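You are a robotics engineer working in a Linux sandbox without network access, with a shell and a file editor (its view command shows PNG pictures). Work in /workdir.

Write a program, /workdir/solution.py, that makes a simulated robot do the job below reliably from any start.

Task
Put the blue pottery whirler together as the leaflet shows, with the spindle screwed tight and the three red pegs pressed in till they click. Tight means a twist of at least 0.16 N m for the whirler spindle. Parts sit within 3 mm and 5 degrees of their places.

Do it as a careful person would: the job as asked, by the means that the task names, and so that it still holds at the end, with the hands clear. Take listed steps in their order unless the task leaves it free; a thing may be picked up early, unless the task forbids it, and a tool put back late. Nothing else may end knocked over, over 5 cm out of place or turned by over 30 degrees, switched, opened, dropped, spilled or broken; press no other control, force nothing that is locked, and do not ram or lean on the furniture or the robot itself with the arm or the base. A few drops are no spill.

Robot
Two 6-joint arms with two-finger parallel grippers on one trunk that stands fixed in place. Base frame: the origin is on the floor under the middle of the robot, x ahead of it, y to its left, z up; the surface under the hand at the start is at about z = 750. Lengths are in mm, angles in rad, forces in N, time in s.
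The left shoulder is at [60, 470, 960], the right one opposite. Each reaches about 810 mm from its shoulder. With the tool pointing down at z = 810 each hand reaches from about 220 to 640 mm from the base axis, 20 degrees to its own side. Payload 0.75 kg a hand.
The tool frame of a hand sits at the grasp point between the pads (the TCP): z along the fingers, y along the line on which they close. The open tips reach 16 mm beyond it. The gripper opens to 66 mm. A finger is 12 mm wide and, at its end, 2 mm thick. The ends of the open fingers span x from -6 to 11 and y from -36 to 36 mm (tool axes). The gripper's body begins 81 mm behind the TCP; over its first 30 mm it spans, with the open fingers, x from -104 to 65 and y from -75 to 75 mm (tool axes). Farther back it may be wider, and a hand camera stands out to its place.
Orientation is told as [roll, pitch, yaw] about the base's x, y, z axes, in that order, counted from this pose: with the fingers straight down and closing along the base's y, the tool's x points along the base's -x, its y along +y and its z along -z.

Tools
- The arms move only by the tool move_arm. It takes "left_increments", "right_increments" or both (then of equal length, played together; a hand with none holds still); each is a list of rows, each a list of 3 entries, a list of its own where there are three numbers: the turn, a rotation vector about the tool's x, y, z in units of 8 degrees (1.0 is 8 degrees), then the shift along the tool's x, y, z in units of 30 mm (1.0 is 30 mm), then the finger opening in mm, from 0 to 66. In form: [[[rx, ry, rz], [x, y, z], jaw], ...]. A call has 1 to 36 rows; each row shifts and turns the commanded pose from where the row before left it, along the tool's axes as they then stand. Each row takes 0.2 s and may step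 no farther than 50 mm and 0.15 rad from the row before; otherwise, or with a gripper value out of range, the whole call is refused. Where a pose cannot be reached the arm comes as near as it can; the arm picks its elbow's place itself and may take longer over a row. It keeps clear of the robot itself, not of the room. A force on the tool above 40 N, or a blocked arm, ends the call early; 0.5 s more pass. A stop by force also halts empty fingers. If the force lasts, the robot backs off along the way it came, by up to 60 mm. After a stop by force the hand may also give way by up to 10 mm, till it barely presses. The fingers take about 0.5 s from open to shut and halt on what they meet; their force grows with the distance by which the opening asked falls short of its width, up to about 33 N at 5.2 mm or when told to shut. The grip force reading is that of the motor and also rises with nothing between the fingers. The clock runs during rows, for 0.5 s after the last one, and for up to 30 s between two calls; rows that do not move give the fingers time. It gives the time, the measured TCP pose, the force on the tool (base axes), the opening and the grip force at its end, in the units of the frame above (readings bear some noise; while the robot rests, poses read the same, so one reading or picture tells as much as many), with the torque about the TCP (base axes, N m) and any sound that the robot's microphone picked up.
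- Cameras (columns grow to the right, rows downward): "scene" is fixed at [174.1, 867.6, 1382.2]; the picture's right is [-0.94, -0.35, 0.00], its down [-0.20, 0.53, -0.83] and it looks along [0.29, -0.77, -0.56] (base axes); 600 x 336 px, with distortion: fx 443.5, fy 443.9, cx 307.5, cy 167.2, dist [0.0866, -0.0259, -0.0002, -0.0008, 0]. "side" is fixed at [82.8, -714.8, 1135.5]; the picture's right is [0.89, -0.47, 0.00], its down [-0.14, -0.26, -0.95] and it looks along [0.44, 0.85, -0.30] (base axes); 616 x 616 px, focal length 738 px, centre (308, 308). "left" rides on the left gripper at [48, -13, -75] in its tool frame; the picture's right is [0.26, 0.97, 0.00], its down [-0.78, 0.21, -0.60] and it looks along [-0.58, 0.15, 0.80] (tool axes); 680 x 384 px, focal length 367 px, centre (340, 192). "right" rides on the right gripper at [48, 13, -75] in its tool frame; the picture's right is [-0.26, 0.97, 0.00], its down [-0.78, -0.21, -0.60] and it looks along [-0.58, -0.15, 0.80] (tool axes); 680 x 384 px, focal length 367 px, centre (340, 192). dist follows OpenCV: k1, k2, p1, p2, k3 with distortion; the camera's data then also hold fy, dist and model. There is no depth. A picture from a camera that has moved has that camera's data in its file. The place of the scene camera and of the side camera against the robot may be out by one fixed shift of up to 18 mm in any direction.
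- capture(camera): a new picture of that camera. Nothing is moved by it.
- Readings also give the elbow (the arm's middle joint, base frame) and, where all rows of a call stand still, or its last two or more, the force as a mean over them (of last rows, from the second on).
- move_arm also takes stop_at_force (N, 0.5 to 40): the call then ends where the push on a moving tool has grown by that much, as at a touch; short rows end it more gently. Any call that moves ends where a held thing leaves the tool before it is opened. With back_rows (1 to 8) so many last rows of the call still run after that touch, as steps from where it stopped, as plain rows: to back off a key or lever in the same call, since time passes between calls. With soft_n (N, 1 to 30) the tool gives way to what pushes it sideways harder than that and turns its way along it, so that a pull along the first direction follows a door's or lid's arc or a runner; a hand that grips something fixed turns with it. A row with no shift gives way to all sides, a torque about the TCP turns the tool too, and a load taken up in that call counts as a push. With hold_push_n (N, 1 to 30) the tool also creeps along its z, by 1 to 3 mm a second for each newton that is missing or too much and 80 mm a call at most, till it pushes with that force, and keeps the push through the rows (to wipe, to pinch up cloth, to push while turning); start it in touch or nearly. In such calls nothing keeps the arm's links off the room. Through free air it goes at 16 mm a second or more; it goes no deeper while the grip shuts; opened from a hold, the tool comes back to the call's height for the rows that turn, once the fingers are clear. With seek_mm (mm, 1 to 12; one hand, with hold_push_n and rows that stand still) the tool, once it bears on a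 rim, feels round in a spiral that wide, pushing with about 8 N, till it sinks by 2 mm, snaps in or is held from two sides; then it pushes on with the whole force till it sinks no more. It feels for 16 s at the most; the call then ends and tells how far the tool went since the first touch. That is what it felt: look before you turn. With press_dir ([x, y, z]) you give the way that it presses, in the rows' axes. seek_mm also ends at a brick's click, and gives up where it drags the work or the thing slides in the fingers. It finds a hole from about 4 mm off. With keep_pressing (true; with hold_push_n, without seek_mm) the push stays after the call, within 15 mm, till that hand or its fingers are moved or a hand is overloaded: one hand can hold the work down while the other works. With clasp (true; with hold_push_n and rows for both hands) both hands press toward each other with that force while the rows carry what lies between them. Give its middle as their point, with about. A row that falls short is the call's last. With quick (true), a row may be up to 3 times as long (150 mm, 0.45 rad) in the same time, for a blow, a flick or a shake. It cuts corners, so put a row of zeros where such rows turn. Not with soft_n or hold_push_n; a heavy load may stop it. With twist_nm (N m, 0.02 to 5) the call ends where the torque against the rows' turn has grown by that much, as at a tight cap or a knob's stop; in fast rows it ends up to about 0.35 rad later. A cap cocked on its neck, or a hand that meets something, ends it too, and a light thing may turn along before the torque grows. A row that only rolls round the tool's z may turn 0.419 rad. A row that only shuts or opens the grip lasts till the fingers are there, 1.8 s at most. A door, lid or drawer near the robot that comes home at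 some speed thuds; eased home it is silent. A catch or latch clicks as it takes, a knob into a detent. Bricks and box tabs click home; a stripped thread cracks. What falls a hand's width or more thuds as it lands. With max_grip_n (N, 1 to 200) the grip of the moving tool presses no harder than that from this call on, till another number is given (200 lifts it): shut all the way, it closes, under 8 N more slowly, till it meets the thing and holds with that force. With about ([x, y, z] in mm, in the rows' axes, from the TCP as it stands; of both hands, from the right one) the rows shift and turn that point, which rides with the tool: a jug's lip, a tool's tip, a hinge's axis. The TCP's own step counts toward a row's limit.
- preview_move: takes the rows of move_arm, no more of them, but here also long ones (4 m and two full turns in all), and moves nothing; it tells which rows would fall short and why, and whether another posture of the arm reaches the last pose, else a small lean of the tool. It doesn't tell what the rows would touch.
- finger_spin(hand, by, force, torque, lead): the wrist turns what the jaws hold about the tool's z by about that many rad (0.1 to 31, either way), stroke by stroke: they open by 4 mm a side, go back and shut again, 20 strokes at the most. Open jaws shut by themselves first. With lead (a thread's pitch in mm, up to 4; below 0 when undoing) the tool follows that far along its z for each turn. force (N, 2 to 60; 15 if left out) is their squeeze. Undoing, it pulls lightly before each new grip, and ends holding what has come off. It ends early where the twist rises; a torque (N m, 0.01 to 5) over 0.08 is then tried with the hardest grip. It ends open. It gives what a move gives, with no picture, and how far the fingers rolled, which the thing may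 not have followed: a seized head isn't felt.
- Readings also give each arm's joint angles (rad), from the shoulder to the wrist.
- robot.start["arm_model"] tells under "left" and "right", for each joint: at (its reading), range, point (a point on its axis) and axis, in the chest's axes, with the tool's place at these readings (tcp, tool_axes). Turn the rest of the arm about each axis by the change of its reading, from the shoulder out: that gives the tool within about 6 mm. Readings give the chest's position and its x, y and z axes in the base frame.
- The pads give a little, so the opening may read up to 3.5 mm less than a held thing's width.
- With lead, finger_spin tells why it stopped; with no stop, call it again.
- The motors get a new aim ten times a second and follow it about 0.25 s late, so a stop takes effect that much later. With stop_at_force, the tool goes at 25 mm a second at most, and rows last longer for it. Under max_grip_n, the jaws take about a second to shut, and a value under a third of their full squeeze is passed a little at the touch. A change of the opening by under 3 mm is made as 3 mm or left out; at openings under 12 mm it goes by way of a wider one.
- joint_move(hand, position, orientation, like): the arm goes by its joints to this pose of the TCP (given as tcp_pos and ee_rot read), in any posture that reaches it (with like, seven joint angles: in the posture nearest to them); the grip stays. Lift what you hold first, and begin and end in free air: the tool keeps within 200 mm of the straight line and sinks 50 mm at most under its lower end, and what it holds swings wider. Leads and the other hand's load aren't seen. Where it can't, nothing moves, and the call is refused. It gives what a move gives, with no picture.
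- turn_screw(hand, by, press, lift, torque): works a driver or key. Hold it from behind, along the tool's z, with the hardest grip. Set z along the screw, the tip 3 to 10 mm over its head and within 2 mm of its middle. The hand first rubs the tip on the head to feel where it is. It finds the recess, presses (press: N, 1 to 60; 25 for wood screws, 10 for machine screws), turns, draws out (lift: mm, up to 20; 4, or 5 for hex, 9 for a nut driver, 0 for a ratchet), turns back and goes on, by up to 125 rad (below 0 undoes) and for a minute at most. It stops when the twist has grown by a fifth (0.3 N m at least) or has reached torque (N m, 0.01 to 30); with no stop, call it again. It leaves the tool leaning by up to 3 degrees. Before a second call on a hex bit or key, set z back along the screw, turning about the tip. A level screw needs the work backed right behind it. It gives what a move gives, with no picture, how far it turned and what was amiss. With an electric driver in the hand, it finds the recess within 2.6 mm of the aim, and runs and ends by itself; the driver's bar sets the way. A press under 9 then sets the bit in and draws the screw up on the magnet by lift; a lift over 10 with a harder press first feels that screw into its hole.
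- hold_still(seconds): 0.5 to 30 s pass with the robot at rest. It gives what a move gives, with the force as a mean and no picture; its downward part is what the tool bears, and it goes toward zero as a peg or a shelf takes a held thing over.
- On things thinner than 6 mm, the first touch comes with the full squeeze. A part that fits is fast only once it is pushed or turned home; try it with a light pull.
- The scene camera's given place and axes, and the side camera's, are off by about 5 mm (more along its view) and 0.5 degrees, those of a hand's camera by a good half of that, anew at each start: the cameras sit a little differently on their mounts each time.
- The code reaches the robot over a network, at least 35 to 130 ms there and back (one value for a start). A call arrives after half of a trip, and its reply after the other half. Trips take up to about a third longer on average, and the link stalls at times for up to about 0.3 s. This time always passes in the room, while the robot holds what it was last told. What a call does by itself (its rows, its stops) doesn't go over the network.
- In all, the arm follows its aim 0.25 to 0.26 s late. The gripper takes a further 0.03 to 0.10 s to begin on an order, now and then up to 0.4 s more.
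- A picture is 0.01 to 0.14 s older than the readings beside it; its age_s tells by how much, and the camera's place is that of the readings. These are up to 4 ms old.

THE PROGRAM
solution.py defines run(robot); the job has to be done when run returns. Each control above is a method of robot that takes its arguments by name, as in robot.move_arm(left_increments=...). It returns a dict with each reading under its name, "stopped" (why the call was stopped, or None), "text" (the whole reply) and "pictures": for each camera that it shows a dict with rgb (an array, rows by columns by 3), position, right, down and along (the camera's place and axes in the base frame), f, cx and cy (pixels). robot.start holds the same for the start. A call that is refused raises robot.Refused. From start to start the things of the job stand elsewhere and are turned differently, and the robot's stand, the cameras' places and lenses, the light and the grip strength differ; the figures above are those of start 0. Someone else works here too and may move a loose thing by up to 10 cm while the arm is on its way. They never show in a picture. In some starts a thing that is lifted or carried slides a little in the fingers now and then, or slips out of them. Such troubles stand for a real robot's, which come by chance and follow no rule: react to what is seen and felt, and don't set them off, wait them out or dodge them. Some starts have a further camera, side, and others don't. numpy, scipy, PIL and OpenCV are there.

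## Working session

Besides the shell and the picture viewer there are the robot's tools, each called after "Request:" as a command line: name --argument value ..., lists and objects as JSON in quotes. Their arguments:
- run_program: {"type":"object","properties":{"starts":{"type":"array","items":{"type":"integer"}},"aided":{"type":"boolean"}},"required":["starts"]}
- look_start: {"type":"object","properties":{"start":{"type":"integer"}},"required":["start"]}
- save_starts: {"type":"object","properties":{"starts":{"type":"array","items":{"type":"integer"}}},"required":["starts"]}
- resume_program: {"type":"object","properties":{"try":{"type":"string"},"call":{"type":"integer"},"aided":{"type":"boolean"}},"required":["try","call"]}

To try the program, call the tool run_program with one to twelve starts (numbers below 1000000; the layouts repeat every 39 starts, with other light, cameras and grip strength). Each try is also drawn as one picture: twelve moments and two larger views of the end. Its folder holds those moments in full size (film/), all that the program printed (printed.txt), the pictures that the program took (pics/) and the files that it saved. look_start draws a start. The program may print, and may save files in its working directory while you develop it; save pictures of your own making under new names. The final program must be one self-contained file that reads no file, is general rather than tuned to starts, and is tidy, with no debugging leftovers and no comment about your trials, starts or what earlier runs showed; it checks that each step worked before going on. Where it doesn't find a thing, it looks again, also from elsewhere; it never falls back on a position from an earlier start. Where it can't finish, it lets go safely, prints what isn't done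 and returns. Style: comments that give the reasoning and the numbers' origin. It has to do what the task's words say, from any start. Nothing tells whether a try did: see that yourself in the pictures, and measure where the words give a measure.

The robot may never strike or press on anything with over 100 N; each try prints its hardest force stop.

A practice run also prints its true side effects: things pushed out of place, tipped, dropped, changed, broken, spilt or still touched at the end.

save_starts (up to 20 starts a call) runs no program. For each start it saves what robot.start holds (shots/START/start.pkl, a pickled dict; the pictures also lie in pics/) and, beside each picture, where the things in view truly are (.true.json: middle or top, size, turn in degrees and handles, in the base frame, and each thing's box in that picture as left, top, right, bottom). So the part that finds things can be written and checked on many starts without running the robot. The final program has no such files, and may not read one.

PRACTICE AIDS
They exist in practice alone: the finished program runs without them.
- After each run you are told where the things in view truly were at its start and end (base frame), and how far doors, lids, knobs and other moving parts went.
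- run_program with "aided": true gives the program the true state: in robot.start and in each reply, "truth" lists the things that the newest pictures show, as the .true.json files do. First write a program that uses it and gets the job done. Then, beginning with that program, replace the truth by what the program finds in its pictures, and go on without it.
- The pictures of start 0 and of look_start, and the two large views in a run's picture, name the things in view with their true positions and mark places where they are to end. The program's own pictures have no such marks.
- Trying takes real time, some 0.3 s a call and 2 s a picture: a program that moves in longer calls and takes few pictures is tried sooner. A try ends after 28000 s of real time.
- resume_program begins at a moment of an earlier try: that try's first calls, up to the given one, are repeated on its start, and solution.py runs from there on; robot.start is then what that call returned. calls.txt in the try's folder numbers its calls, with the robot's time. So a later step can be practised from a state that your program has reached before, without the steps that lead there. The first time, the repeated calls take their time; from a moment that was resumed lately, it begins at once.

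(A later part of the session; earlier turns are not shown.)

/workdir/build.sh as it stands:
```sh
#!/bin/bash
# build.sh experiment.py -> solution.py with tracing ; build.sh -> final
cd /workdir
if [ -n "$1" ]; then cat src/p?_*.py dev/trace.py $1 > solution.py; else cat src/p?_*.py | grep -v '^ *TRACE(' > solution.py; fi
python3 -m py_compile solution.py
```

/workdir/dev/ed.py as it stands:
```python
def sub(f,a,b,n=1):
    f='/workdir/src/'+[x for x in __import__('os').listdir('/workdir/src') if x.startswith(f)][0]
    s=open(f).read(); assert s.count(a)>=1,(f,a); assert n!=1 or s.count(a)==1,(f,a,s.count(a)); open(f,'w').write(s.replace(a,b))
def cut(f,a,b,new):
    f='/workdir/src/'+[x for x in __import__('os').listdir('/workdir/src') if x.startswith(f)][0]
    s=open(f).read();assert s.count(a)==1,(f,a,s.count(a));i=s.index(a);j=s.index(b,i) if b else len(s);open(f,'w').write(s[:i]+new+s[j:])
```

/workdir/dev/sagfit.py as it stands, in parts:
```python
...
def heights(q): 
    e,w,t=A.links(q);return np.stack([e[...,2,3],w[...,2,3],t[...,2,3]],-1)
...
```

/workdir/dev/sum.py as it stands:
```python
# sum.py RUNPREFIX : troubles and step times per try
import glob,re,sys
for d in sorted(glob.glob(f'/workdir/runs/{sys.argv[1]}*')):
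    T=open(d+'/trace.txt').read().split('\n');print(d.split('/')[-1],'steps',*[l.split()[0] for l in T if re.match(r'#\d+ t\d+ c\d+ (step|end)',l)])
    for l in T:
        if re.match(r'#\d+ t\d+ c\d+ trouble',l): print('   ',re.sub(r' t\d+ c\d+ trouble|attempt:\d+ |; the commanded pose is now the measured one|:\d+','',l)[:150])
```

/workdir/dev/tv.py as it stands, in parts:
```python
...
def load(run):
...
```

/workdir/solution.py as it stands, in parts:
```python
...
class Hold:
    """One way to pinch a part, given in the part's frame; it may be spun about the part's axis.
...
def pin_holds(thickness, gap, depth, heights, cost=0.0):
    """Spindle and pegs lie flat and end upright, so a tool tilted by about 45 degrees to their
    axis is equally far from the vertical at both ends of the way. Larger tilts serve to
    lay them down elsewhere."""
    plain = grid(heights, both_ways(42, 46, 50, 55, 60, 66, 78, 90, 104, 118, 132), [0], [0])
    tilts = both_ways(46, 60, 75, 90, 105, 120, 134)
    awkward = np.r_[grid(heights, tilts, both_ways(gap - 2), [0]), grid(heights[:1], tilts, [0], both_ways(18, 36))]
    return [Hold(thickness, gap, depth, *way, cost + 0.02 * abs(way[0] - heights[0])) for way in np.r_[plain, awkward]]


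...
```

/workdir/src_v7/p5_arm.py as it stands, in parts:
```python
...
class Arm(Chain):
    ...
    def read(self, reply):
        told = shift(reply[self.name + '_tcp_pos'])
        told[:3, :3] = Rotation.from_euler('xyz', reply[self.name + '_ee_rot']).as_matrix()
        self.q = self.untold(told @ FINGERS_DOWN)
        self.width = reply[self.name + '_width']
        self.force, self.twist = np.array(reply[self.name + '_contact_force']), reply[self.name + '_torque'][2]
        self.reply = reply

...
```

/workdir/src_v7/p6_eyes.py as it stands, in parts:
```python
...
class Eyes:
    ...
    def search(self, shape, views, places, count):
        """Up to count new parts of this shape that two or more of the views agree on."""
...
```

View /workdir/runs/051_start169/film.png

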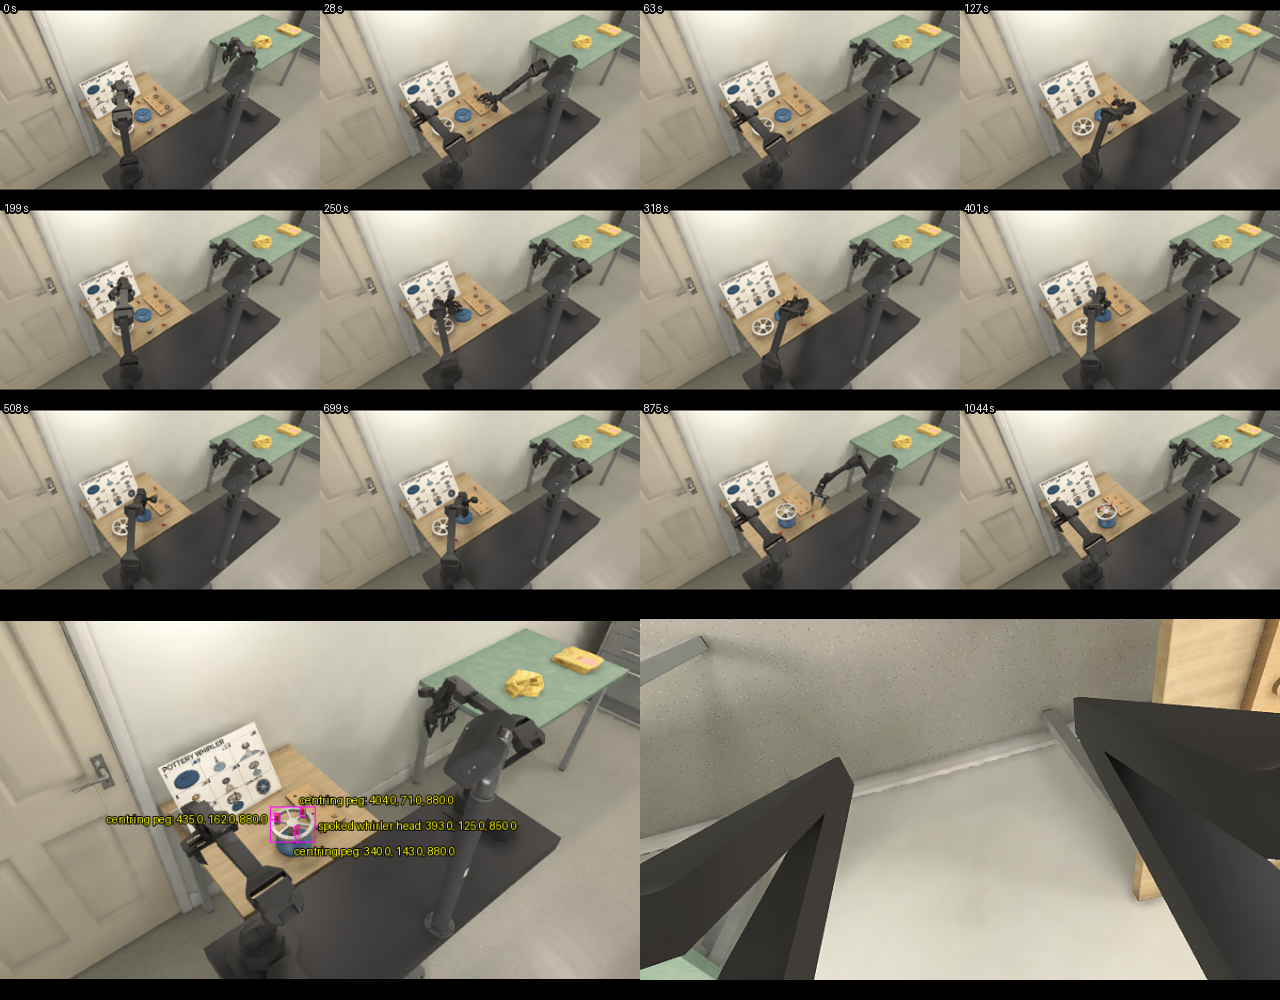

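```bash
cd /workdir && python3 dev/sum.py 051 && grep -n -E "plan|trouble|drag|step" runs/051_start169/trace.txt | cut -c1-260
```

```text
051_start169 steps #56 #198 #225 #252 #285 #390 #419 #451 #482 #486
    #87 the spindle is not where it was mount_spindle
    #301 the peg cannot be gripped as it seems to lie ready_pegs relay plan
051_start201 steps #47 #165 #194 #219 #247 #323 #359 #394 #426 #430
051_start215 steps #50 #184 #214 #261 #287 #333 #369 #416 #447 #451
    #224 the fingers are held up on their way to the ball ring slip_on fetch take grasp
051_start226 steps #47 #176 #205 #232 #265 #293 #325 #354 #389 #393
48:#56 t212 c64 step <<run_path>.Job object at 0x7f2c8ed9a660>
49:#56 t212 c67 plan <spindle [310.95 156.16 763.3 ] z[ 0.55 -0.82 -0.14]> 2.31 left H(w16 jaw32 h4 tilt66 c0.0) P[0. 0. 0.]z[0. 0. 1.] None
73:#87 t262 c69 trouble the spindle is not where it was attempt:2352 mount_spindle:2221
88:#101 t291 c78 plan <spindle [536.99 190.84 764.15] z[-0.3   0.95 -0.03]> 2.13 left H(w16 jaw32 h4 tilt-60 c0.0) P[0. 0. 0.]z[0. 0. 1.] None
129:#198 t516 c82 step <<run_path>.Job object at 0x7f2c8ed9a660>
130:#198 t516 c85 plan <washer [403.68 -78.14 776.  ] z[0. 0. 1.]> 0.79 left H(w38 jaw52 h4 tilt24 c0.0) P[0. 0. 0.]z[0. 0. 1.] None
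152:#225 t550 c86 step <<run_path>.Job object at 0x7f2c8ed9a660>
153:#225 t550 c88 plan <ball ring [474.01 -78.89 776.  ] z[0. 0. 1.]> 1.51 left H(w38 jaw52 h4 tilt32 c0.0) P[0. 0. 0.]z[0. 0. 1.] None
177:#252 t587 c90 step <<run_path>.Job object at 0x7f2c8ed9a660>
178:#252 t587 c92 plan <washer [548.89 -81.26 776.  ] z[0. 0. 1.]> 1.89 right H(w38 jaw52 h4 tilt40 c0.0) P[0. 0. 0.]z[0. 0. 1.] None
204:#285 t631 c93 step <<run_path>.Job object at 0x7f2c8ed9a660>
205:#285 t631 c105 plan <peg [289.25  46.42 758.  ] z[0.69 0.73 0.  ]> 4.30 left H(w16 jaw30 h5 tilt90 c0.0) P[0. 0. 0.]z[0. 0. 1.] P[300.96 278.87 758.  ]z[0.87 0.5  0.  ]
214:#301 t670 c111 plan <peg [301.35 278.22 758.  ] z[0.87 0.5  0.  ]> 1.78 left H(w16 jaw30 h5 tilt-46 c0.0) P[0. 0. 0.]z[0. 0. 1.] None
215:#301 t670 c117 plan <peg [600.86  62.68 758.  ] z[1.   0.04 0.  ]> inf left H(w16 jaw30 h5 tilt66 c0.0) P[0. 0. 0.]z[0. 0. 1.] None
216:#301 t670 c117 trouble the peg cannot be gripped as it seems to lie attempt:2352 ready_pegs:2073 relay:2054 plan:1594
217:#303 t683 c119 drag [393.79 121.06 750.37] 0.03 H(w48 jaw64 h37 tilt0 c0.0)
228:#325 t726 c130 plan <peg [ 641.78 -150.54  758.  ] z[ 0.96 -0.27  0.  ]> 6.09 right H(w42 jaw54 h0 tilt29 c0.5) P[0. 0. 0.]z[0. 0. 1.] P[300.96 -58.8  758.  ]z[ 0.5  -0.87  0.  ]
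236:#341 t762 c136 plan <peg [300.54 -58.87 758.  ] z[ 0.5  -0.87  0.  ]> 1.83 right H(w16 jaw30 h5 tilt-42 c0.0) P[0. 0. 0.]z[0. 0. 1.] None
237:#341 t762 c142 plan <peg [301.35 278.22 758.  ] z[0.87 0.5  0.  ]> 1.77 left H(w16 jaw30 h5 tilt-46 c0.0) P[0. 0. 0.]z[0. 0. 1.] None
238:#341 t762 c149 plan <peg [601.26  61.87 758.  ] z[1.   0.05 0.  ]> 6.64 left H(w16 jaw37 h5 tilt-120 c0.9) P[0. 0. 0.]z[0. 0. 1.] P[328.96 221.2  758.  ]z[0.5  0.87 0.  ]
247:#358 t813 c154 plan <peg [328.52 221.44 758.  ] z[0.5  0.87 0.  ]> 1.83 left H(w16 jaw30 h5 tilt-46 c0.0) P[0. 0. 0.]z[0. 0. 1.] None
248:#358 t813 c154 plan <head [443.05 302.07 750.  ] z[0. 0. 1.]> 0.01 left H(w42 jaw62 h40 tilt-4 c0.0) P[0. 0. 0.]z[0. 0. 1.] None
274:#390 t861 c157 step <<run_path>.Job object at 0x7f2c8ed9a660>
275:#390 t861 c162 plan <peg [300.54 -58.87 758.  ] z[ 0.5  -0.87  0.  ]> 1.83 right H(w16 jaw30 h5 tilt-42 c0.0) P[0. 0. 0.]z[0. 0. 1.] None
297:#419 t917 c164 step <<run_path>.Job object at 0x7f2c8ed9a660>
298:#419 t917 c167 plan <peg [328.52 221.44 758.  ] z[0.5  0.87 0.  ]> 1.84 left H(w16 jaw30 h5 tilt-46 c0.0) P[0. 0. 0.]z[0. 0. 1.] None
322:#451 t977 c171 step <<run_path>.Job object at 0x7f2c8ed9a660>
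323:#451 t977 c173 plan <peg [301.35 278.22 758.  ] z[0.87 0.5  0.  ]> 1.79 left H(w16 jaw30 h5 tilt-46 c0.0) P[0. 0. 0.]z[0. 0. 1.] None
349:#482 t1038 c177 step <<run_path>.Job object at 0x7f2c8ed9a660>
```

```bash
cd /workdir && sed -n 49,100p runs/051_start169/trace.txt | cut -c1-240; grep -n -B6 -A3 "held up" runs/051_start215/trace.txt | cut -c1-240
```

```text
#56 t212 c67 plan <spindle [310.95 156.16 763.3 ] z[ 0.55 -0.82 -0.14]> 2.31 left H(w16 jaw32 h4 tilt66 c0.0) P[0. 0. 0.]z[0. 0. 1.] None
#59 t224 c67 before <spindle [310.95 156.16 763.3 ] z[ 0.55 -0.82 -0.14]> [spindle [309.03 155.6  761.42] z[ 0.56 -0.82 -0.15] m0.81 v0.77 t0.97]
#63 t228 c67 at [-0.48  0.28 -0.04] [ 5.2 -7.2 -1.8]
#64 t230 c67 gripped 15.00 [-0.48  0.11  0.39] [ 4.6 -7.4  0.4]
#65 t232 c67 lifted 15.00 [ 1.1  0.4 -6.8] [ 1.86 19.27  5.49 -1.85 -2.22 -2.32]
#67 t236 c67 whirler <foot [466.17 113.14 750.  ] z[0. 0. 1.]> [foot [465.87 113.77 749.55] z[-0.    0.01  1.  ] m0.80 v0.64 t0.87]
#67 t236 c67 load <spindle [ 6.77  0.   12.99] z[-0.91  0.   -0.41]> P[ 6.33  0.17 13.25]z[-0.89  0.   -0.46] [spindle [441.65 198.64 866.81] z[ 0.69 -0.24  0.68] m0.78 v0.63 t0.97]
#69 t241 c67 hover [ 0.11  1.15 -0.52]
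#70 t241 c68 load <spindle [ 6.33  0.17 13.25] z[-0.89  0.   -0.46]> P[ 6.62  0.03 13.05]z[-0.88 -0.   -0.47] [spindle [466.1  114.62 837.71] z[0.   0.01 1.  ] m0.92 v0.62 t0.83]
#70 t241 c68 group [0. 0. 0. 0. 0. 0.] 0.00 0.00
#73 t244 c68 hover [0.55 0.2  0.59]
#74 t245 c68 dip [-0.84  1.01  0.39] [ 0. -0.] [-4.8  2.8  1.6] 15.00
#75 t245 c68 dip [-1.71  0.33 -1.56] [ 0. -0.] [-8.8  5.   3.6] 15.00
#76 t246 c68 dip [-1.1   0.17 -1.77] [ 0. -0.] [-0.6  0.8  4.6] 15.00
#77 t247 c68 dip [-1.1   0.16 -1.67] [-0.8   0.71] [-3.6  0.4  2.8] 15.00
#78 t248 c68 dip [-0.11 -0.36 -1.9 ] [ 0.4  -1.17] [-8.7  5.2  5.7] 15.00
#78 t248 c68 inserted 2.00 [-0.11 -0.36 -1.9 ]
#79 t250 c68 released [ 0.58 -1.04 -0.89]
#83 t255 c68 whirler <foot [465.87 113.77 749.55] z[0. 0. 1.]> [foot [465.8  113.61 749.72] z[-0. -0.  1.] m0.85 v0.53 t0.98]
#83 t255 c69 spindle [spindle [467.82 110.58 819.54] z[-0.02  0.    1.  ] m0.26 v1.00 t0.38]
#85 t258 c69 whirler <foot [465.8  113.61 749.72] z[0. 0. 1.]> [foot [465.62 113.48 749.97] z[-0. -0.  1.] m0.91 v0.62 t0.98]
#85 t258 c69 spindle [spindle [468.51 110.47 821.82] z[0.01 0.02 1.  ] m0.15 v1.00 t0.48]
#87 t262 c69 whirler <foot [465.62 113.48 749.97] z[0. 0. 1.]> [foot [465.58 113.8  750.39] z[-0. -0.  1.] m0.91 v0.59 t0.98]
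#87 t262 c69 spindle [spindle [464.7  112.84 826.4 ] z[-0.01 -0.03  1.  ] m0.19 v1.00 t0.32]
#87 t262 c69 trouble the spindle is not where it was attempt:2352 mount_spindle:2221
#91 t267 c70 whirler <foot [465.58 113.8  750.39] z[0. 0. 1.]> [foot [465.43 113.56 749.91] z[-0.  0.  1.] m0.91 v0.91 t0.98]
#91 t267 c70 spindle [spindle [468.54 113.39 826.63] z[ 0.01 -0.02  1.  ] m0.18 v1.00 t0.46]
#93 t270 c70 whirler <foot [465.43 113.56 749.91] z[0. 0. 1.]> [foot [465.44 112.97 749.99] z[-0. -0.  1.] m0.84 v0.93 t0.86]
#93 t270 c70 spindle [spindle [467.57 111.81 819.58] z[-0.01  0.01  1.  ] m0.17 v1.00 t0.50]
#95 t274 c70 whirler <foot [465.44 112.97 749.99] z[0. 0. 1.]> [foot [465.76 113.63 750.01] z[-0. -0.  1.] m0.92 v0.91 t0.96]
#95 t274 c71 spindle [spindle [467.51 113.76 827.45] z[ 0.02 -0.01  1.  ] m0.22 v0.94 t0.36]
#101 t291 c73 search 0.70 [spindle [541.11 190.04 761.81] z[-0.19  0.97 -0.16] m0.61 v0.98 t0.82] 2 True [spindle [540.07 191.18 761.92] z[-0.17  0.98 -0.08] m0.57 v1.00 t0.97]
#101 t291 c73 search 0.64 [spindle [536.99 190.84 764.15] z[-0.3   0.95 -0.03] m0.71 v0.97 t0.88] 2 False [spindle [536.9  192.4  764.15] z[-0.26  0.96 -0.09] m0.77 v1.00 t0.97]
#101 t291 c74 search 0.53 [spindle [536.07 200.63 770.08] z[ 0.27 -0.94  0.21] m0.51 v0.98 t0.93] 2 True [spindle [536.15 200.79 769.97] z[ 0.28 -0.94  0.19] m0.50 v1.00 t0.97]
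#101 t291 c74 search 0.55 [spindle [532.41 199.66 771.33] z[-0.34  0.93  0.16] m0.44 v0.95 t0.83] 2 True [spindle [532.76 198.87 771.37] z[-0.34  0.93  0.12] m0.53 v1.00 t0.97]
#101 t291 c74 search 0.56 [spindle [539.89 189.08 762.2 ] z[ 0.31 -0.95 -0.09] m0.47 v1.00 t0.87] 2 True [spindle [539.88 189.14 762.18] z[ 0.31 -0.95 -0.09] m0.45 v1.00 t0.97]
#101 t291 c75 search 0.57 [spindle [539.89 189.08 762.2 ] z[ 0.31 -0.95 -0.09] m0.47 v1.00 t0.87] 2 True [spindle [539.88 189.14 762.18] z[ 0.31 -0.95 -0.09] m0.45 v1.00 t0.97]
#101 t291 c75 search 0.55 [spindle [532.41 199.66 771.33] z[-0.34  0.93  0.16] m0.44 v0.95 t0.83] 2 True [spindle [532.76 198.87 771.37] z[-0.34  0.93  0.12] m0.53 v1.00 t0.97]
#101 t291 c75 search 0.53 [spindle [536.07 200.63 770.08] z[ 0.27 -0.94  0.21] m0.51 v0.98 t0.93] 2 True [spindle [536.15 200.79 769.97] z[ 0.28 -0.94  0.19] m0.50 v1.00 t0.97]
#101 t291 c78 plan <spindle [536.99 190.84 764.15] z[-0.3   0.95 -0.03]> 2.13 left H(w16 jaw32 h4 tilt-60 c0.0) P[0. 0. 0.]z[0. 0. 1.] None
#103 t302 c78 before <spindle [536.99 190.84 764.15] z[-0.3   0.95 -0.03]> [spindle [537.13 191.81 762.7 ] z[-0.23  0.96 -0.14] m0.85 v1.00 t0.97]
#106 t305 c79 at [-0.35  0.45 -0.47] [-8.8  3.7  2.7]
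#107 t307 c79 gripped 15.40 [-0.93  0.66 -0.48] [-8.5  4.3  2.4]
#108 t308 c79 lifted 15.40 [-0.5  0.9 -7.5] [-0.17 22.16  8.04 -0.82  0.04 -0.17]
#110 t315 c79 whirler <foot [465.76 113.63 750.01] z[0. 0. 1.]> [foot [466.07 113.79 749.66] z[-0. -0.  1.] m0.92 v0.70 t0.96]
#110 t315 c80 load <spindle [ 0.1   0.   13.36] z[ 0.87 -0.   -0.5 ]> P[-0.9  -0.19 15.15]z[ 0.86  0.01 -0.51] [spindle [335.21 114.84 863.47] z[0.12 0.05 0.99] m0.88 v0.48 t0.35]
#112 t319 c80 hover [-0.01 -1.41  1.54]
#113 t319 c80 load <spindle [-0.9  -0.19 15.15] z[ 0.86  0.01 -0.51]> P[-0.9  -0.19 15.15]z[ 0.86  0.01 -0.51] [spindle [466.4  112.52 840.14] z[0.   0.01 1.  ] m0.87 v0.48 t0.72]
#113 t319 c80 group [-0.53 -0.28  0.53 -0.02 -0.02  0.  ] 0.90 0.20
#114 t320 c80 hover [-0.16  0.3  -0.44]
#115 t321 c80 dip [-0.68  0.21 -1.64] [ 0. -0.] [-0.1  1.6  1. ] 15.40
#116 t322 c80 dip [-0.44  0.3  -1.72] [ 0. -0.] [-1.8  0.2  4.5] 15.00
127-#211 t510 c79 released [-2.03 -0.94 -4.54]
128-#214 t512 c79 on shaft 58.00 [washer [449.93 119.63 807.22] z[-0.01 -0.01  1.  ] m0.76 v1.00 t0.79]
129-#214 t512 c79 step <<run_path>.Job object at 0x7f6c86bae660>
130-#214 t512 c82 plan <ball ring [ 402.01 -118.88  776.  ] z[0. 0. 1.]> 1.39 left H(w38 jaw52 h4 tilt32 c0.0) P[0. 0. 0.]z[0. 0. 1.] None
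131-#217 t525 c82 before <ball ring [ 402.01 -118.88  776.  ] z[0. 0. 1.]> [ball ring [ 402.65 -116.68  775.41] z[-0.  0.  1.] m0.82 v1.00 t0.98]
132-#224 t532 c82 at [ 0.22 -1.96  4.63] [ 2.  -2.2 -1. ]
133:#224 t532 c82 trouble the fingers are held up on their way to the ball ring attempt:2352 slip_on:2011 fetch:1905 take:1661 grasp:1647
134-#227 t535 c84 plan <ball ring [ 402.65 -116.68  775.41] z[-0.  0.  1.]> 1.82 left H(w38 jaw52 h4 tilt32 c0.0) P[0. 0. 0.]z[0. 0. 1.] None
135-#229 t540 c84 before <ball ring [ 402.65 -116.68  775.41] z[-0.  0.  1.]> [ball ring [ 402.59 -116.99  775.21] z[-0.  0.  1.] m0.83 v1.00 t0.80]
136-#235 t546 c84 at [ 0.99 -0.55 -0.12] [-7.5 10.4  2. ]
```

```bash
cd /workdir/runs/051_start169 && ls looks | head -80 | tr '\n' ' '; ls film; sed -n 72,86p calls.txt | cut -c1-200; python3 - <<'EOF'
import pickle,numpy as np
L=pickle.load(open('log.pkl','rb'))
for n,k,a,o in L:
    if 72<=n<=83: print(n,k,o['clock'],o['left_tcp_pos'],o['left_ee_rot'],o['left_width'],o['left_contact_force'],o.get('heard'),o['stopped'])
EOF
python3 - <<'EOF'
import cv2,numpy as np
ims=[cv2.imread(f'/workdir/runs/051_start169/looks/{n}.png') for n in (70,83,85,87)]
cv2.imwrite('/tmp/a.png',np.vstack([np.hstack(ims[:2]),np.hstack(ims[2:])]))
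EOF
```

```text
10.pkl 10.png 101.pkl 101.png 103.pkl 103.png 110.pkl 110.png 113.pkl 113.png 12.pkl 12.png 123.pkl 123.png 134.pkl 134.png 14.pkl 14.png 145.pkl 145.png 151.pkl 151.png 158.pkl 158.png 16.pkl 16.png 170.pkl 170.png 18.pkl 18.png 183.pkl 183.png 198.pkl 198.png 20.pkl 20.png 201.pkl 201.png 209.pkl 209.png 212.pkl 212.png 225.pkl 225.png 227.pkl 227.png 23.pkl 23.png 235.pkl 235.png 238.pkl 238.png 252.pkl 252.png 255.pkl 255.png 26.pkl 26.png 265.pkl 265.png 268.pkl 268.png 285.pkl 285.png 288.pkl 288.png 29.pkl 29.png 305.pkl 305.png 319.pkl 319.png 32.pkl 32.png 322.pkl 322.png 325.pkl 325.png 328.pkl 328.png 00_0s.png
01_28s.png
02_63s.png
03_127s.png
04_199s.png
05_250s.png
06_318s.png
07_401s.png
08_508s.png
09_699s.png
10_875s.png
11_1044s.png
72 242.9 s move_arm
73 243.7 s move_arm
74 244.6 s move_arm
75 245.4 s move_arm
76 246.2 s move_arm
77 247.2 s move_arm
78 248.3 s move_arm
79 249.9 s move_arm
80 251.1 s move_arm
81 252.5 s move_arm
82 254.9 s move_arm
83 255.0 s capture
84 258.5 s move_arm
85 258.6 s capture
86 261.8 s move_arm
72 move_arm 242.9 [454.6, 120.7, 836.9] [-0.061, -1.047, -2.07] 15.0 [-5.6, 3.2, -0.9] None None
73 move_arm 243.7 [455.1, 121.3, 835.5] [-0.042, -1.04, -2.093] 15.0 [-0.8, -0.1, -1.1] None None
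74 move_arm 244.6 [454.0, 122.0, 831.4] [-0.056, -1.039, -2.084] 15.0 [-4.8, 2.8, 1.6] None None
75 move_arm 245.4 [453.4, 121.5, 829.4] [-0.067, -1.046, -2.072] 15.0 [-8.8, 5.0, 3.6] None None
76 move_arm 246.2 [453.9, 121.3, 829.2] [-0.065, -1.045, -2.07] 15.0 [-0.6, 0.8, 4.6] None None
77 move_arm 247.2 [453.9, 121.3, 829.3] [-0.064, -1.045, -2.072] 15.0 [-3.6, 0.4, 2.8] None None
78 move_arm 248.3 [454.9, 120.9, 829.0] [-0.066, -1.05, -2.063] 15.0 [-8.7, 5.2, 5.7] None None
79 move_arm 249.9 [455.4, 119.8, 828.1] [-0.056, -1.051, -2.068] 32.2 [-3.6, 1.1, 3.1] None None
80 move_arm 251.1 [464.9, 141.6, 831.6] [-0.098, -1.04, -2.028] 32.2 [0.2, 0.6, -4.7] None None
81 move_arm 252.5 [487.4, 181.8, 847.2] [-0.091, -1.046, -2.035] 66.1 [-11.8, 3.4, 2.2] None None
82 move_arm 254.9 [515.0, 192.8, 897.0] [-0.033, -0.283, -2.383] 66.1 [1.9, -0.1, -3.1] None None
```

View /tmp/a.png

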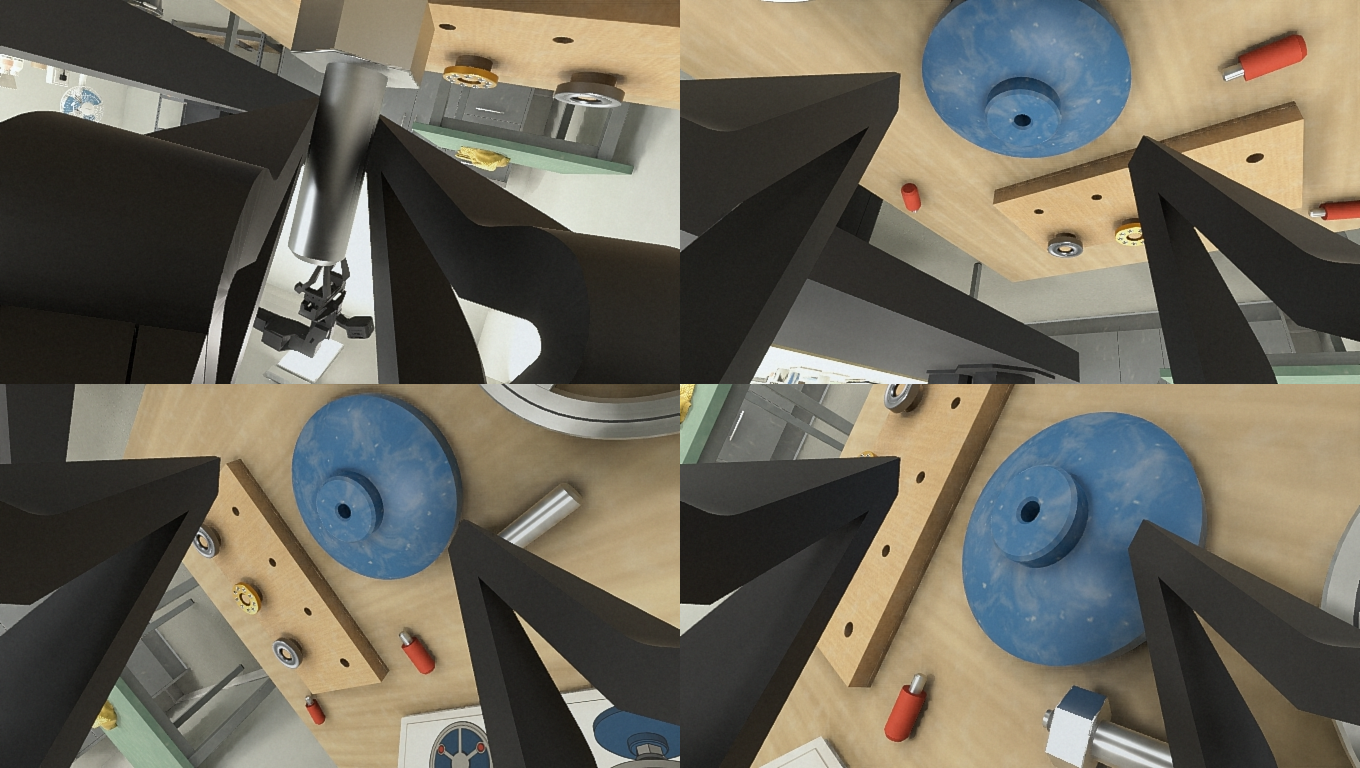

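```bash
cd /workdir && python3 - <<'EOF'
import glob,re
for d in sorted(glob.glob('runs/0[345]*')):
    if d[5:8]<'034': continue
    try: T=open(d+'/trace.txt').read().split('\n')
    except: continue
    hold=None;grp=None
    for i,l in enumerate(T):
        m=re.search(r' plan <(\w+).*?> ([\d.inf]+) (\w+) (H\(.*?\))',l)
        if m: hold=m.groups()
        m=re.search(r' group .*\] ([\d.]+) ([\d.]+)',l)
        if m: grp=m.groups()
        if ' inserted ' in l and hold and hold[0]=='spindle':
            nx=[x for x in T[i:i+8] if ' spindle [spindle' in x][:1]
            print(d[5:],hold[1:],grp,l.split('inserted')[1],re.search(r' m([\d.]+)',nx[0]).group(1) if nx else '')
EOF
```

```text
034_start10 ('2.36', 'right', 'H(w16 jaw32 h4 tilt-55 c0.0)') ('0.94', '0.20')  2.00 [-0.7  -0.74  2.75] 
034_start10 ('2.36', 'right', 'H(w16 jaw32 h4 tilt-55 c0.0)') ('0.95', '0.24')  2.00 [-1.03 -0.95 -1.55] 0.85
034_start4 ('3.44', 'left', 'H(w16 jaw32 h4 tilt-66 c0.0)') ('0.78', '0.06')  2.00 [-0.68  1.08 -1.41] 0.73
034_start5 ('3.75', 'left', 'H(w16 jaw32 h4 tilt-60 c0.0)') ('0.92', '0.15')  2.00 [ 0.4   0.09 -1.36] 0.84
034_start6 ('2.33', 'right', 'H(w16 jaw32 h4 tilt-50 c0.0)') ('0.95', '0.25')  2.00 [ 1.15 -0.66 -0.82] 
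034_start6 ('2.33', 'right', 'H(w16 jaw32 h4 tilt-50 c0.0)') ('0.95', '0.25')  2.00 [-0.77 -0.86 -1.51] 0.89
036_start14 ('2.65', 'right', 'H(w16 jaw32 h4 tilt-50 c0.0)') ('0.96', '0.28')  2.00 [-0.47 -0.47 -2.16] 0.86
036_start15 ('2.22', 'right', 'H(w16 jaw32 h4 tilt-50 c0.0)') ('0.96', '0.26')  2.00 [ 0.54 -0.33 -2.8 ] 0.83
036_start8 ('2.14', 'left', 'H(w16 jaw32 h4 tilt-46 c0.0)') ('0.96', '0.26')  2.00 [ 0.13  0.41 -2.57] 0.81
036_start9 ('2.52', 'right', 'H(w16 jaw32 h4 tilt-66 c0.0)') ('0.75', '0.04')  2.00 [ 1.47 -1.38 -1.44] 0.91
037_start16 ('3.17', 'right', 'H(w16 jaw32 h24 tilt-46 c0.4)') ('0.97', '0.34')  2.00 [-0.02 -0.67 -0.81] 
037_start16 ('3.17', 'right', 'H(w16 jaw32 h24 tilt-46 c0.4)') ('0.97', '0.35')  2.00 [ 0.07 -0.61 -0.51] 
037_start16 ('3.17', 'right', 'H(w16 jaw32 h24 tilt-46 c0.4)') ('0.95', '0.37')  2.00 [ 0.22 -0.28 -1.12] 0.78
037_start17 ('2.11', 'left', 'H(w16 jaw32 h4 tilt-50 c0.0)') ('0.96', '0.26')  2.00 [-0.8   0.71 -1.13] 0.75
037_start18 ('2.54', 'right', 'H(w16 jaw32 h4 tilt55 c0.0)') ('0.00', '0.00')  2.00 [-0.78  0.26 -2.03] 0.84
037_start19 ('2.50', 'left', 'H(w16 jaw32 h4 tilt-55 c0.0)') ('0.95', '0.25')  2.00 [-0.22  0.21 -2.19] 0.89
038_start20 ('2.32', 'left', 'H(w16 jaw32 h4 tilt-50 c0.0)') ('0.94', '0.27')  2.00 [-0.5   0.07 -2.64] 0.80
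038_start21 ('2.38', 'right', 'H(w16 jaw32 h4 tilt-60 c0.0)') ('0.94', '0.20')  2.00 [ 1.04  0.26 -1.12] 0.94
038_start22 ('2.84', 'left', 'H(w16 jaw32 h4 tilt-66 c0.0)') ('0.75', '0.09')  2.00 [ 0.24  0.47 -0.97] 
038_start22 ('2.84', 'left', 'H(w16 jaw32 h4 tilt-66 c0.0)') ('0.78', '0.12')  2.00 [-0.54  0.42 -1.26] 0.85
038_start23 ('5.32', 'left', 'H(w16 jaw39 h4 tilt-60 c0.9)') ('0.95', '0.22')  2.00 [-0.22  0.49 -2.02] 0.79
039_start24 ('2.20', 'left', 'H(w16 jaw32 h4 tilt-50 c0.0)') ('0.96', '0.27')  2.00 [-2.55  0.38 -5.44] 0.79
039_start25 ('2.24', 'left', 'H(w16 jaw32 h4 tilt-60 c0.0)') ('0.91', '0.13')  2.00 [-0.28  0.39 -1.49] 0.74
039_start26 ('3.88', 'right', 'H(w16 jaw32 h4 tilt-66 c0.0)') ('0.70', '0.03')  2.00 [ 0.06 -0.71 -1.23] 0.81
039_start27 ('2.85', 'left', 'H(w16 jaw32 h4 tilt66 c0.0)') ('0.00', '0.00')  2.00 [-0.61 -0.57 -2.43] 0.72
040_start28 ('2.15', 'right', 'H(w16 jaw32 h4 tilt50 c0.0)') ('0.89', '0.14')  2.00 [ 0.08 -0.48 -2.03] 0.82
040_start29 ('3.13', 'right', 'H(w16 jaw32 h24 tilt-50 c0.4)') ('0.95', '0.26')  2.00 [-0.59 -1.38 -2.03] 0.85
040_start30 ('2.29', 'right', 'H(w16 jaw32 h4 tilt-55 c0.0)') ('0.96', '0.26')  2.00 [-0.69 -0.33 -2.42] 0.81
040_start31 ('2.46', 'right', 'H(w16 jaw32 h4 tilt-55 c0.0)') ('0.95', '0.22')  2.00 [ 0.55 -0.37 -1.72] 0.80
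041_start32 ('3.00', 'right', 'H(w16 jaw32 h4 tilt-50 c0.0)') ('0.96', '0.26')  2.00 [-0.42 -0.9  -2.16] 0.89
041_start33 ('2.50', 'right', 'H(w16 jaw32 h4 tilt60 c0.0)') ('0.00', '0.00')  2.00 [-0.27  0.89 -2.17] 0.88
041_start34 ('3.93', 'left', 'H(w16 jaw32 h4 tilt66 c0.0)') ('0.00', '0.00')  2.00 [-0.01  0.05 -2.54] 0.77
041_start35 ('3.78', 'right', 'H(w35 jaw47 h-20 tilt66 c1.0)') ('0.65', '0.46')  2.00 [-0.2  -0.92 -0.49] 
041_start35 ('3.78', 'right', 'H(w35 jaw47 h-20 tilt66 c1.0)') ('0.69', '0.46')  2.00 [-0.57 -1.21 -0.21] 
041_start35 ('3.78', 'right', 'H(w35 jaw47 h-20 tilt66 c1.0)') ('0.67', '0.44')  2.00 [ 1.    0.26 -0.71] 
041_start35 ('3.78', 'right', 'H(w35 jaw47 h-20 tilt66 c1.0)') ('0.71', '0.45')  2.00 [ 0.46  0.54 -0.68] 
041_start35 ('2.68', 'right', 'H(w16 jaw32 h4 tilt-66 c0.0)') ('0.64', '0.03')  2.00 [ 1.14 -0.31 -1.63] 0.77
042_start36 ('2.13', 'left', 'H(w16 jaw32 h4 tilt-50 c0.0)') ('0.94', '0.28')  2.00 [-0.62 -0.01 -4.7 ] 0.89
042_start37 ('2.29', 'left', 'H(w16 jaw32 h4 tilt-46 c0.0)') ('0.93', '0.27')  2.00 [-1.68 -0.01 -4.53] 0.83
042_start38 ('2.54', 'right', 'H(w16 jaw32 h4 tilt66 c0.0)') ('0.00', '0.00')  2.00 [ 0.08 -0.64 -1.75] 0.73
042_start7 ('2.31', 'left', 'H(w16 jaw32 h4 tilt-60 c0.0)') ('0.93', '0.15')  2.00 [-0.43  0.53 -1.65] 0.74
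043_start118 ('1.70', 'right', 'H(w16 jaw32 h4 tilt46 c0.0)') ('0.75', '0.04')  2.00 [-1.16 -0.17 -1.89] 0.87
043_start125 ('3.90', 'right', 'H(w16 jaw32 h4 tilt-66 c0.0)') ('0.70', '0.03')  2.00 [ 0.68 -0.17 -1.26] 0.92
043_start130 ('2.31', 'left', 'H(w16 jaw32 h4 tilt66 c0.0)') ('0.00', '0.00')  2.00 [-0.84  0.72 -1.57] 0.85
043_start138 ('2.22', 'right', 'H(w16 jaw32 h4 tilt-55 c0.0)') ('0.95', '0.21')  2.00 [-0.31 -0.21 -1.67] 0.90
051_start169 ('2.31', 'left', 'H(w16 jaw32 h4 tilt66 c0.0)') ('0.00', '0.00')  2.00 [-0.11 -0.36 -1.9 ] 0.26
051_start169 ('2.13', 'left', 'H(w16 jaw32 h4 tilt-60 c0.0)') ('0.90', '0.20')  2.00 [-0.38  0.41 -1.7 ] 0.83
051_start201 ('2.34', 'right', 'H(w16 jaw32 h4 tilt-50 c0.0)') ('0.94', '0.26')  2.00 [-0.49 -0.77 -2.09] 0.89
051_start215 ('2.31', 'left', 'H(w16 jaw32 h4 tilt-50 c0.0)') ('0.96', '0.28')  2.00 [-0.18  0.51 -2.49] 0.76
051_start226 ('2.46', 'right', 'H(w16 jaw32 h4 tilt-55 c0.0)') ('0.94', '0.24')  2.00 [ 0.   -0.58 -1.86] 0.82
```

```bash
cd /workdir && cat > /tmp/t1.py <<'EOF'
exec(open('dev/ed.py').read())
sub('p7',"""    return [Hold(thickness, gap, depth, *way, cost + 0.02 * abs(way[0] - heights[0])) for way in np.r_[plain, awkward]]
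""","""    # At tilts of 55 to 66 the camera hangs so low that it does not see the hole.
    return [Hold(thickness, gap, depth, height, tilt, *entry, cost + 0.02 * abs(height - heights[0]) + 0.6 * (50 < tilt < 70))
            for height, tilt, *entry in np.r_[plain, awkward]]
""")
EOF
python3 /tmp/t1.py && ./build.sh && awk 'length>122 {print NR": "$0}' solution.py; cat dev/dry.py
```

```text
150: ERROR_SIZES = np.r_[np.array([1.5, 1.5, 1.5, 3, 2, 2.5]) * DEG, [3.0] * 3, [0.3 * DEG] * 3, 1.0, 1.0, 3.0, [0.2 * DEG] * 2, 1e-5]
782:     rings = tips + (roots - tips) * (np.array([0, 3, 6, 9, 12.5, 16, 20, 24, 29, 35, 42, 50, 58, 68, 78]) / 78)[:, None, None]
837:             return np.concatenate([self.clearance(arm, q[k:k + 400], jaw[k:k + 400], load) for k in range(0, len(q), 400)])
1057:     return doubt({PEG: [10, 10, 1.5, 0.7, 0.7, 15], SPINDLE: [10, 10, 1.5, 5, 5, 15]}.get(shape, [10, 10, 0.7, 0.5, 0.5, 15]))
1317:             score, guess = best_poses(best, shape, shape.poses(headings), place + grid(*[spread(3 * step, 2)] * 2, [0]), 1.8, 1)[0]
1324:             latest = Fit(shape, fit.pose, [max(showing_best(views, masks, body, 8), key=views.index).past(hiding)], resting(shape))
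1450:         fingers = [carry(way[:, None], both_fingers(FINGER, self.jaw)), carry(self.tool, both_fingers(FINGER, self.thickness + 4))]
1466:     return [Hold(thickness, gap, depth, height, tilt, *entry, cost + 0.02 * abs(height - heights[0]) + 0.6 * (50 < tilt < 70))
1481:     SPINDLE: [hold for hold in pin_holds(16, 8, 4.5, [4, 14, 24]) + pin_holds(34.6, 6, 5, [-20], 1.0) if hold.suits(SPINDLE)],
1679:                 for _, guess in best_poses(views, load.shape, (swings[:, None] @ rolls).reshape(-1, 4, 4), offsets, 0.8, 5)]
1935:         tilts = turn(np.r_[[0 * Z], circle(10 * DEG, 0, 6), circle(21 * DEG, 0, 10)]) if part.shape in THICKNESS else turn(Z, part.shape.headings)
1967:                 q = self.stands(self.left, spot(self.seat(height + 20)), (150, 210) if part.shape in THICKNESS else (220, 280), 55, 25, 3000)
2024:         places = places[(np.abs(apart(places, shoulder) - stretch) < 15) & (places[:, 0] > self.room.of(LEAFLET)[0].pose[0, 3] - 330)]
2075:             self.line(arm, nudge(goal, -way * [1, 1, 0, 0, 0, 0] * max(1 - 20 / norm(way[:2]), 0)), 6, free=False, bend=pull)
2203:         return places[[all(apart(spot(place), part.middle) > 20 for part in self.stack if part.shape is PEG) for place in places]]
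2248:             # A peg that has not clicked stands 3 high. Should the click have gone unheard, it is home after a second push.
2267:         if part.shape in (WASHER, BALL_RING, HEAD) and apart(part.middle, self.foot.middle) < 25 and self.seated(part, height):
# dry run of the job's planning on layouts from truth: dry.py seed layouts...
exec(open('/workdir/dev/plan1.py').read().replace('Hands.__new__(Hands)','Dry.__new__(Dry)'))
out=[];last=[]
TRACE=lambda *a:last.append(a)
class Dry(Job):
    def travel(s,arm,goal):
        for mover,target in ((arm.other,PARKED),(arm,goal)):
            if np.abs(mover.q-target).max()>.001:
                if s.room.route(mover,target) is None: out.append('NOWAY');pickle.dump((mover.name,mover.q,target,mover.error,mover.width,mover.load and (mover.load.shape.name,mover.load.pose),[(t.shape.name,t.pose) for t in s.room.things]),open(f'/tmp/noway_{seed}_{i}_{len(out)}.pkl','wb'))
                mover.q=target.copy()
    def grasp(s,arm,thing,hold,spin):
        arm.width=66.;s.travel(arm,arm.solve(thing.pose@spin@hold.entry@LAST_LOOK))
        p=[l for l in last if l[0] in('plan','drag')][-1]
        out.append(f"{thing.shape.name[:2]}{arm.name[0].upper()}{p[2]:.1f}"+(f'(w{hold.thickness:.0f}j{hold.jaw:.0f})' if hold.cost>.45 else ''))
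        arm.q=arm.solve(thing.pose@spin@hold.entry);s.room.things.remove(thing)
        arm.load,arm.hold,arm.width=Thing(thing.shape,inv(spin@hold.tool)),hold,hold.thickness;arm.load.part=thing;arm.bare_sag=0
    def line(s,arm,goal,*a,**k): arm.q=arm.solve(goal)
    def lower(s,arm,place,low,*a): arm.q=arm.solve(place@inv(arm.load.pose));return 0
    def lay_down(s,arm,rests): Job.lay_down(s,arm,rests);out[-1]+='>'+'b'*int(spot(rests[0])[2]>772)
    def look_at_whirler(s,*a): pass
    def put(s,arm,places,entry):
        place=s.best_put(arm,places);s.travel(arm,arm.solve(shift((entry+22)*Z)@place@inv(arm.load.pose)));s.lower(arm,place,0)
        s.stack.append(arm.load.part);s.let_go(arm,place)
seed=int(sys.argv[1])
for i in map(int,sys.argv[2:]):
    e=world(i);e.stack=[];e.head=None;e.astray=[];e.left.other,e.right.other=e.right,e.left;e.room.unknown=25;rng=np.random.default_rng(seed*100+i)
    for a in e.arms:
        a.grip=lambda *x:0;a.bend=lambda *x:0;a.force=0;a.sag=0;type(a).pose=property(lambda a:a.tool(a.q))
        if seed: a.error=rng.normal(size=18)*ERROR_SIZES*.7;a.error[12:14]=rng.normal(size=2)*5
    out=[];t0=time.time();f0=e.foot.middle.copy();r=e.room
    try:
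        e.bring_within(556);out.append(f'[{apart(f0,e.foot.middle):.0f}]')
        sp=r.of(SPINDLE)[0];pl=e.seat(SPINDLE_START)[None];e.put(e.fetch(sp,pl),pl,2)
        W=r.of(WASHER)
        for p in (W[0],r.of(BALL_RING)[0],W[1],r.of(HEAD)[0]):
            if p.shape is HEAD: e.ready_pegs()
            h=e.next_height();pl=e.head_places() if p.shape is HEAD else e.seat(h)[None];e.put(e.fetch(p,pl),pl,SHAFT_TOP-h)
        e.head=p
        for peg in sorted(r.of(PEG),key=lambda p:p.middle[1]): e.put(e.fetch(peg,e.free_bosses()),e.free_bosses(),11)
    except Trouble as x:
        p=[l for l in last if l[0] in('plan','drag')][-1];out.append(f'FAIL {x} {p[1].middle[:2].round() if p[0]=="plan" else p[1]}')
    print(i,f'{time.time()-t0:.0f}s',' '.join(out),flush=True)
```

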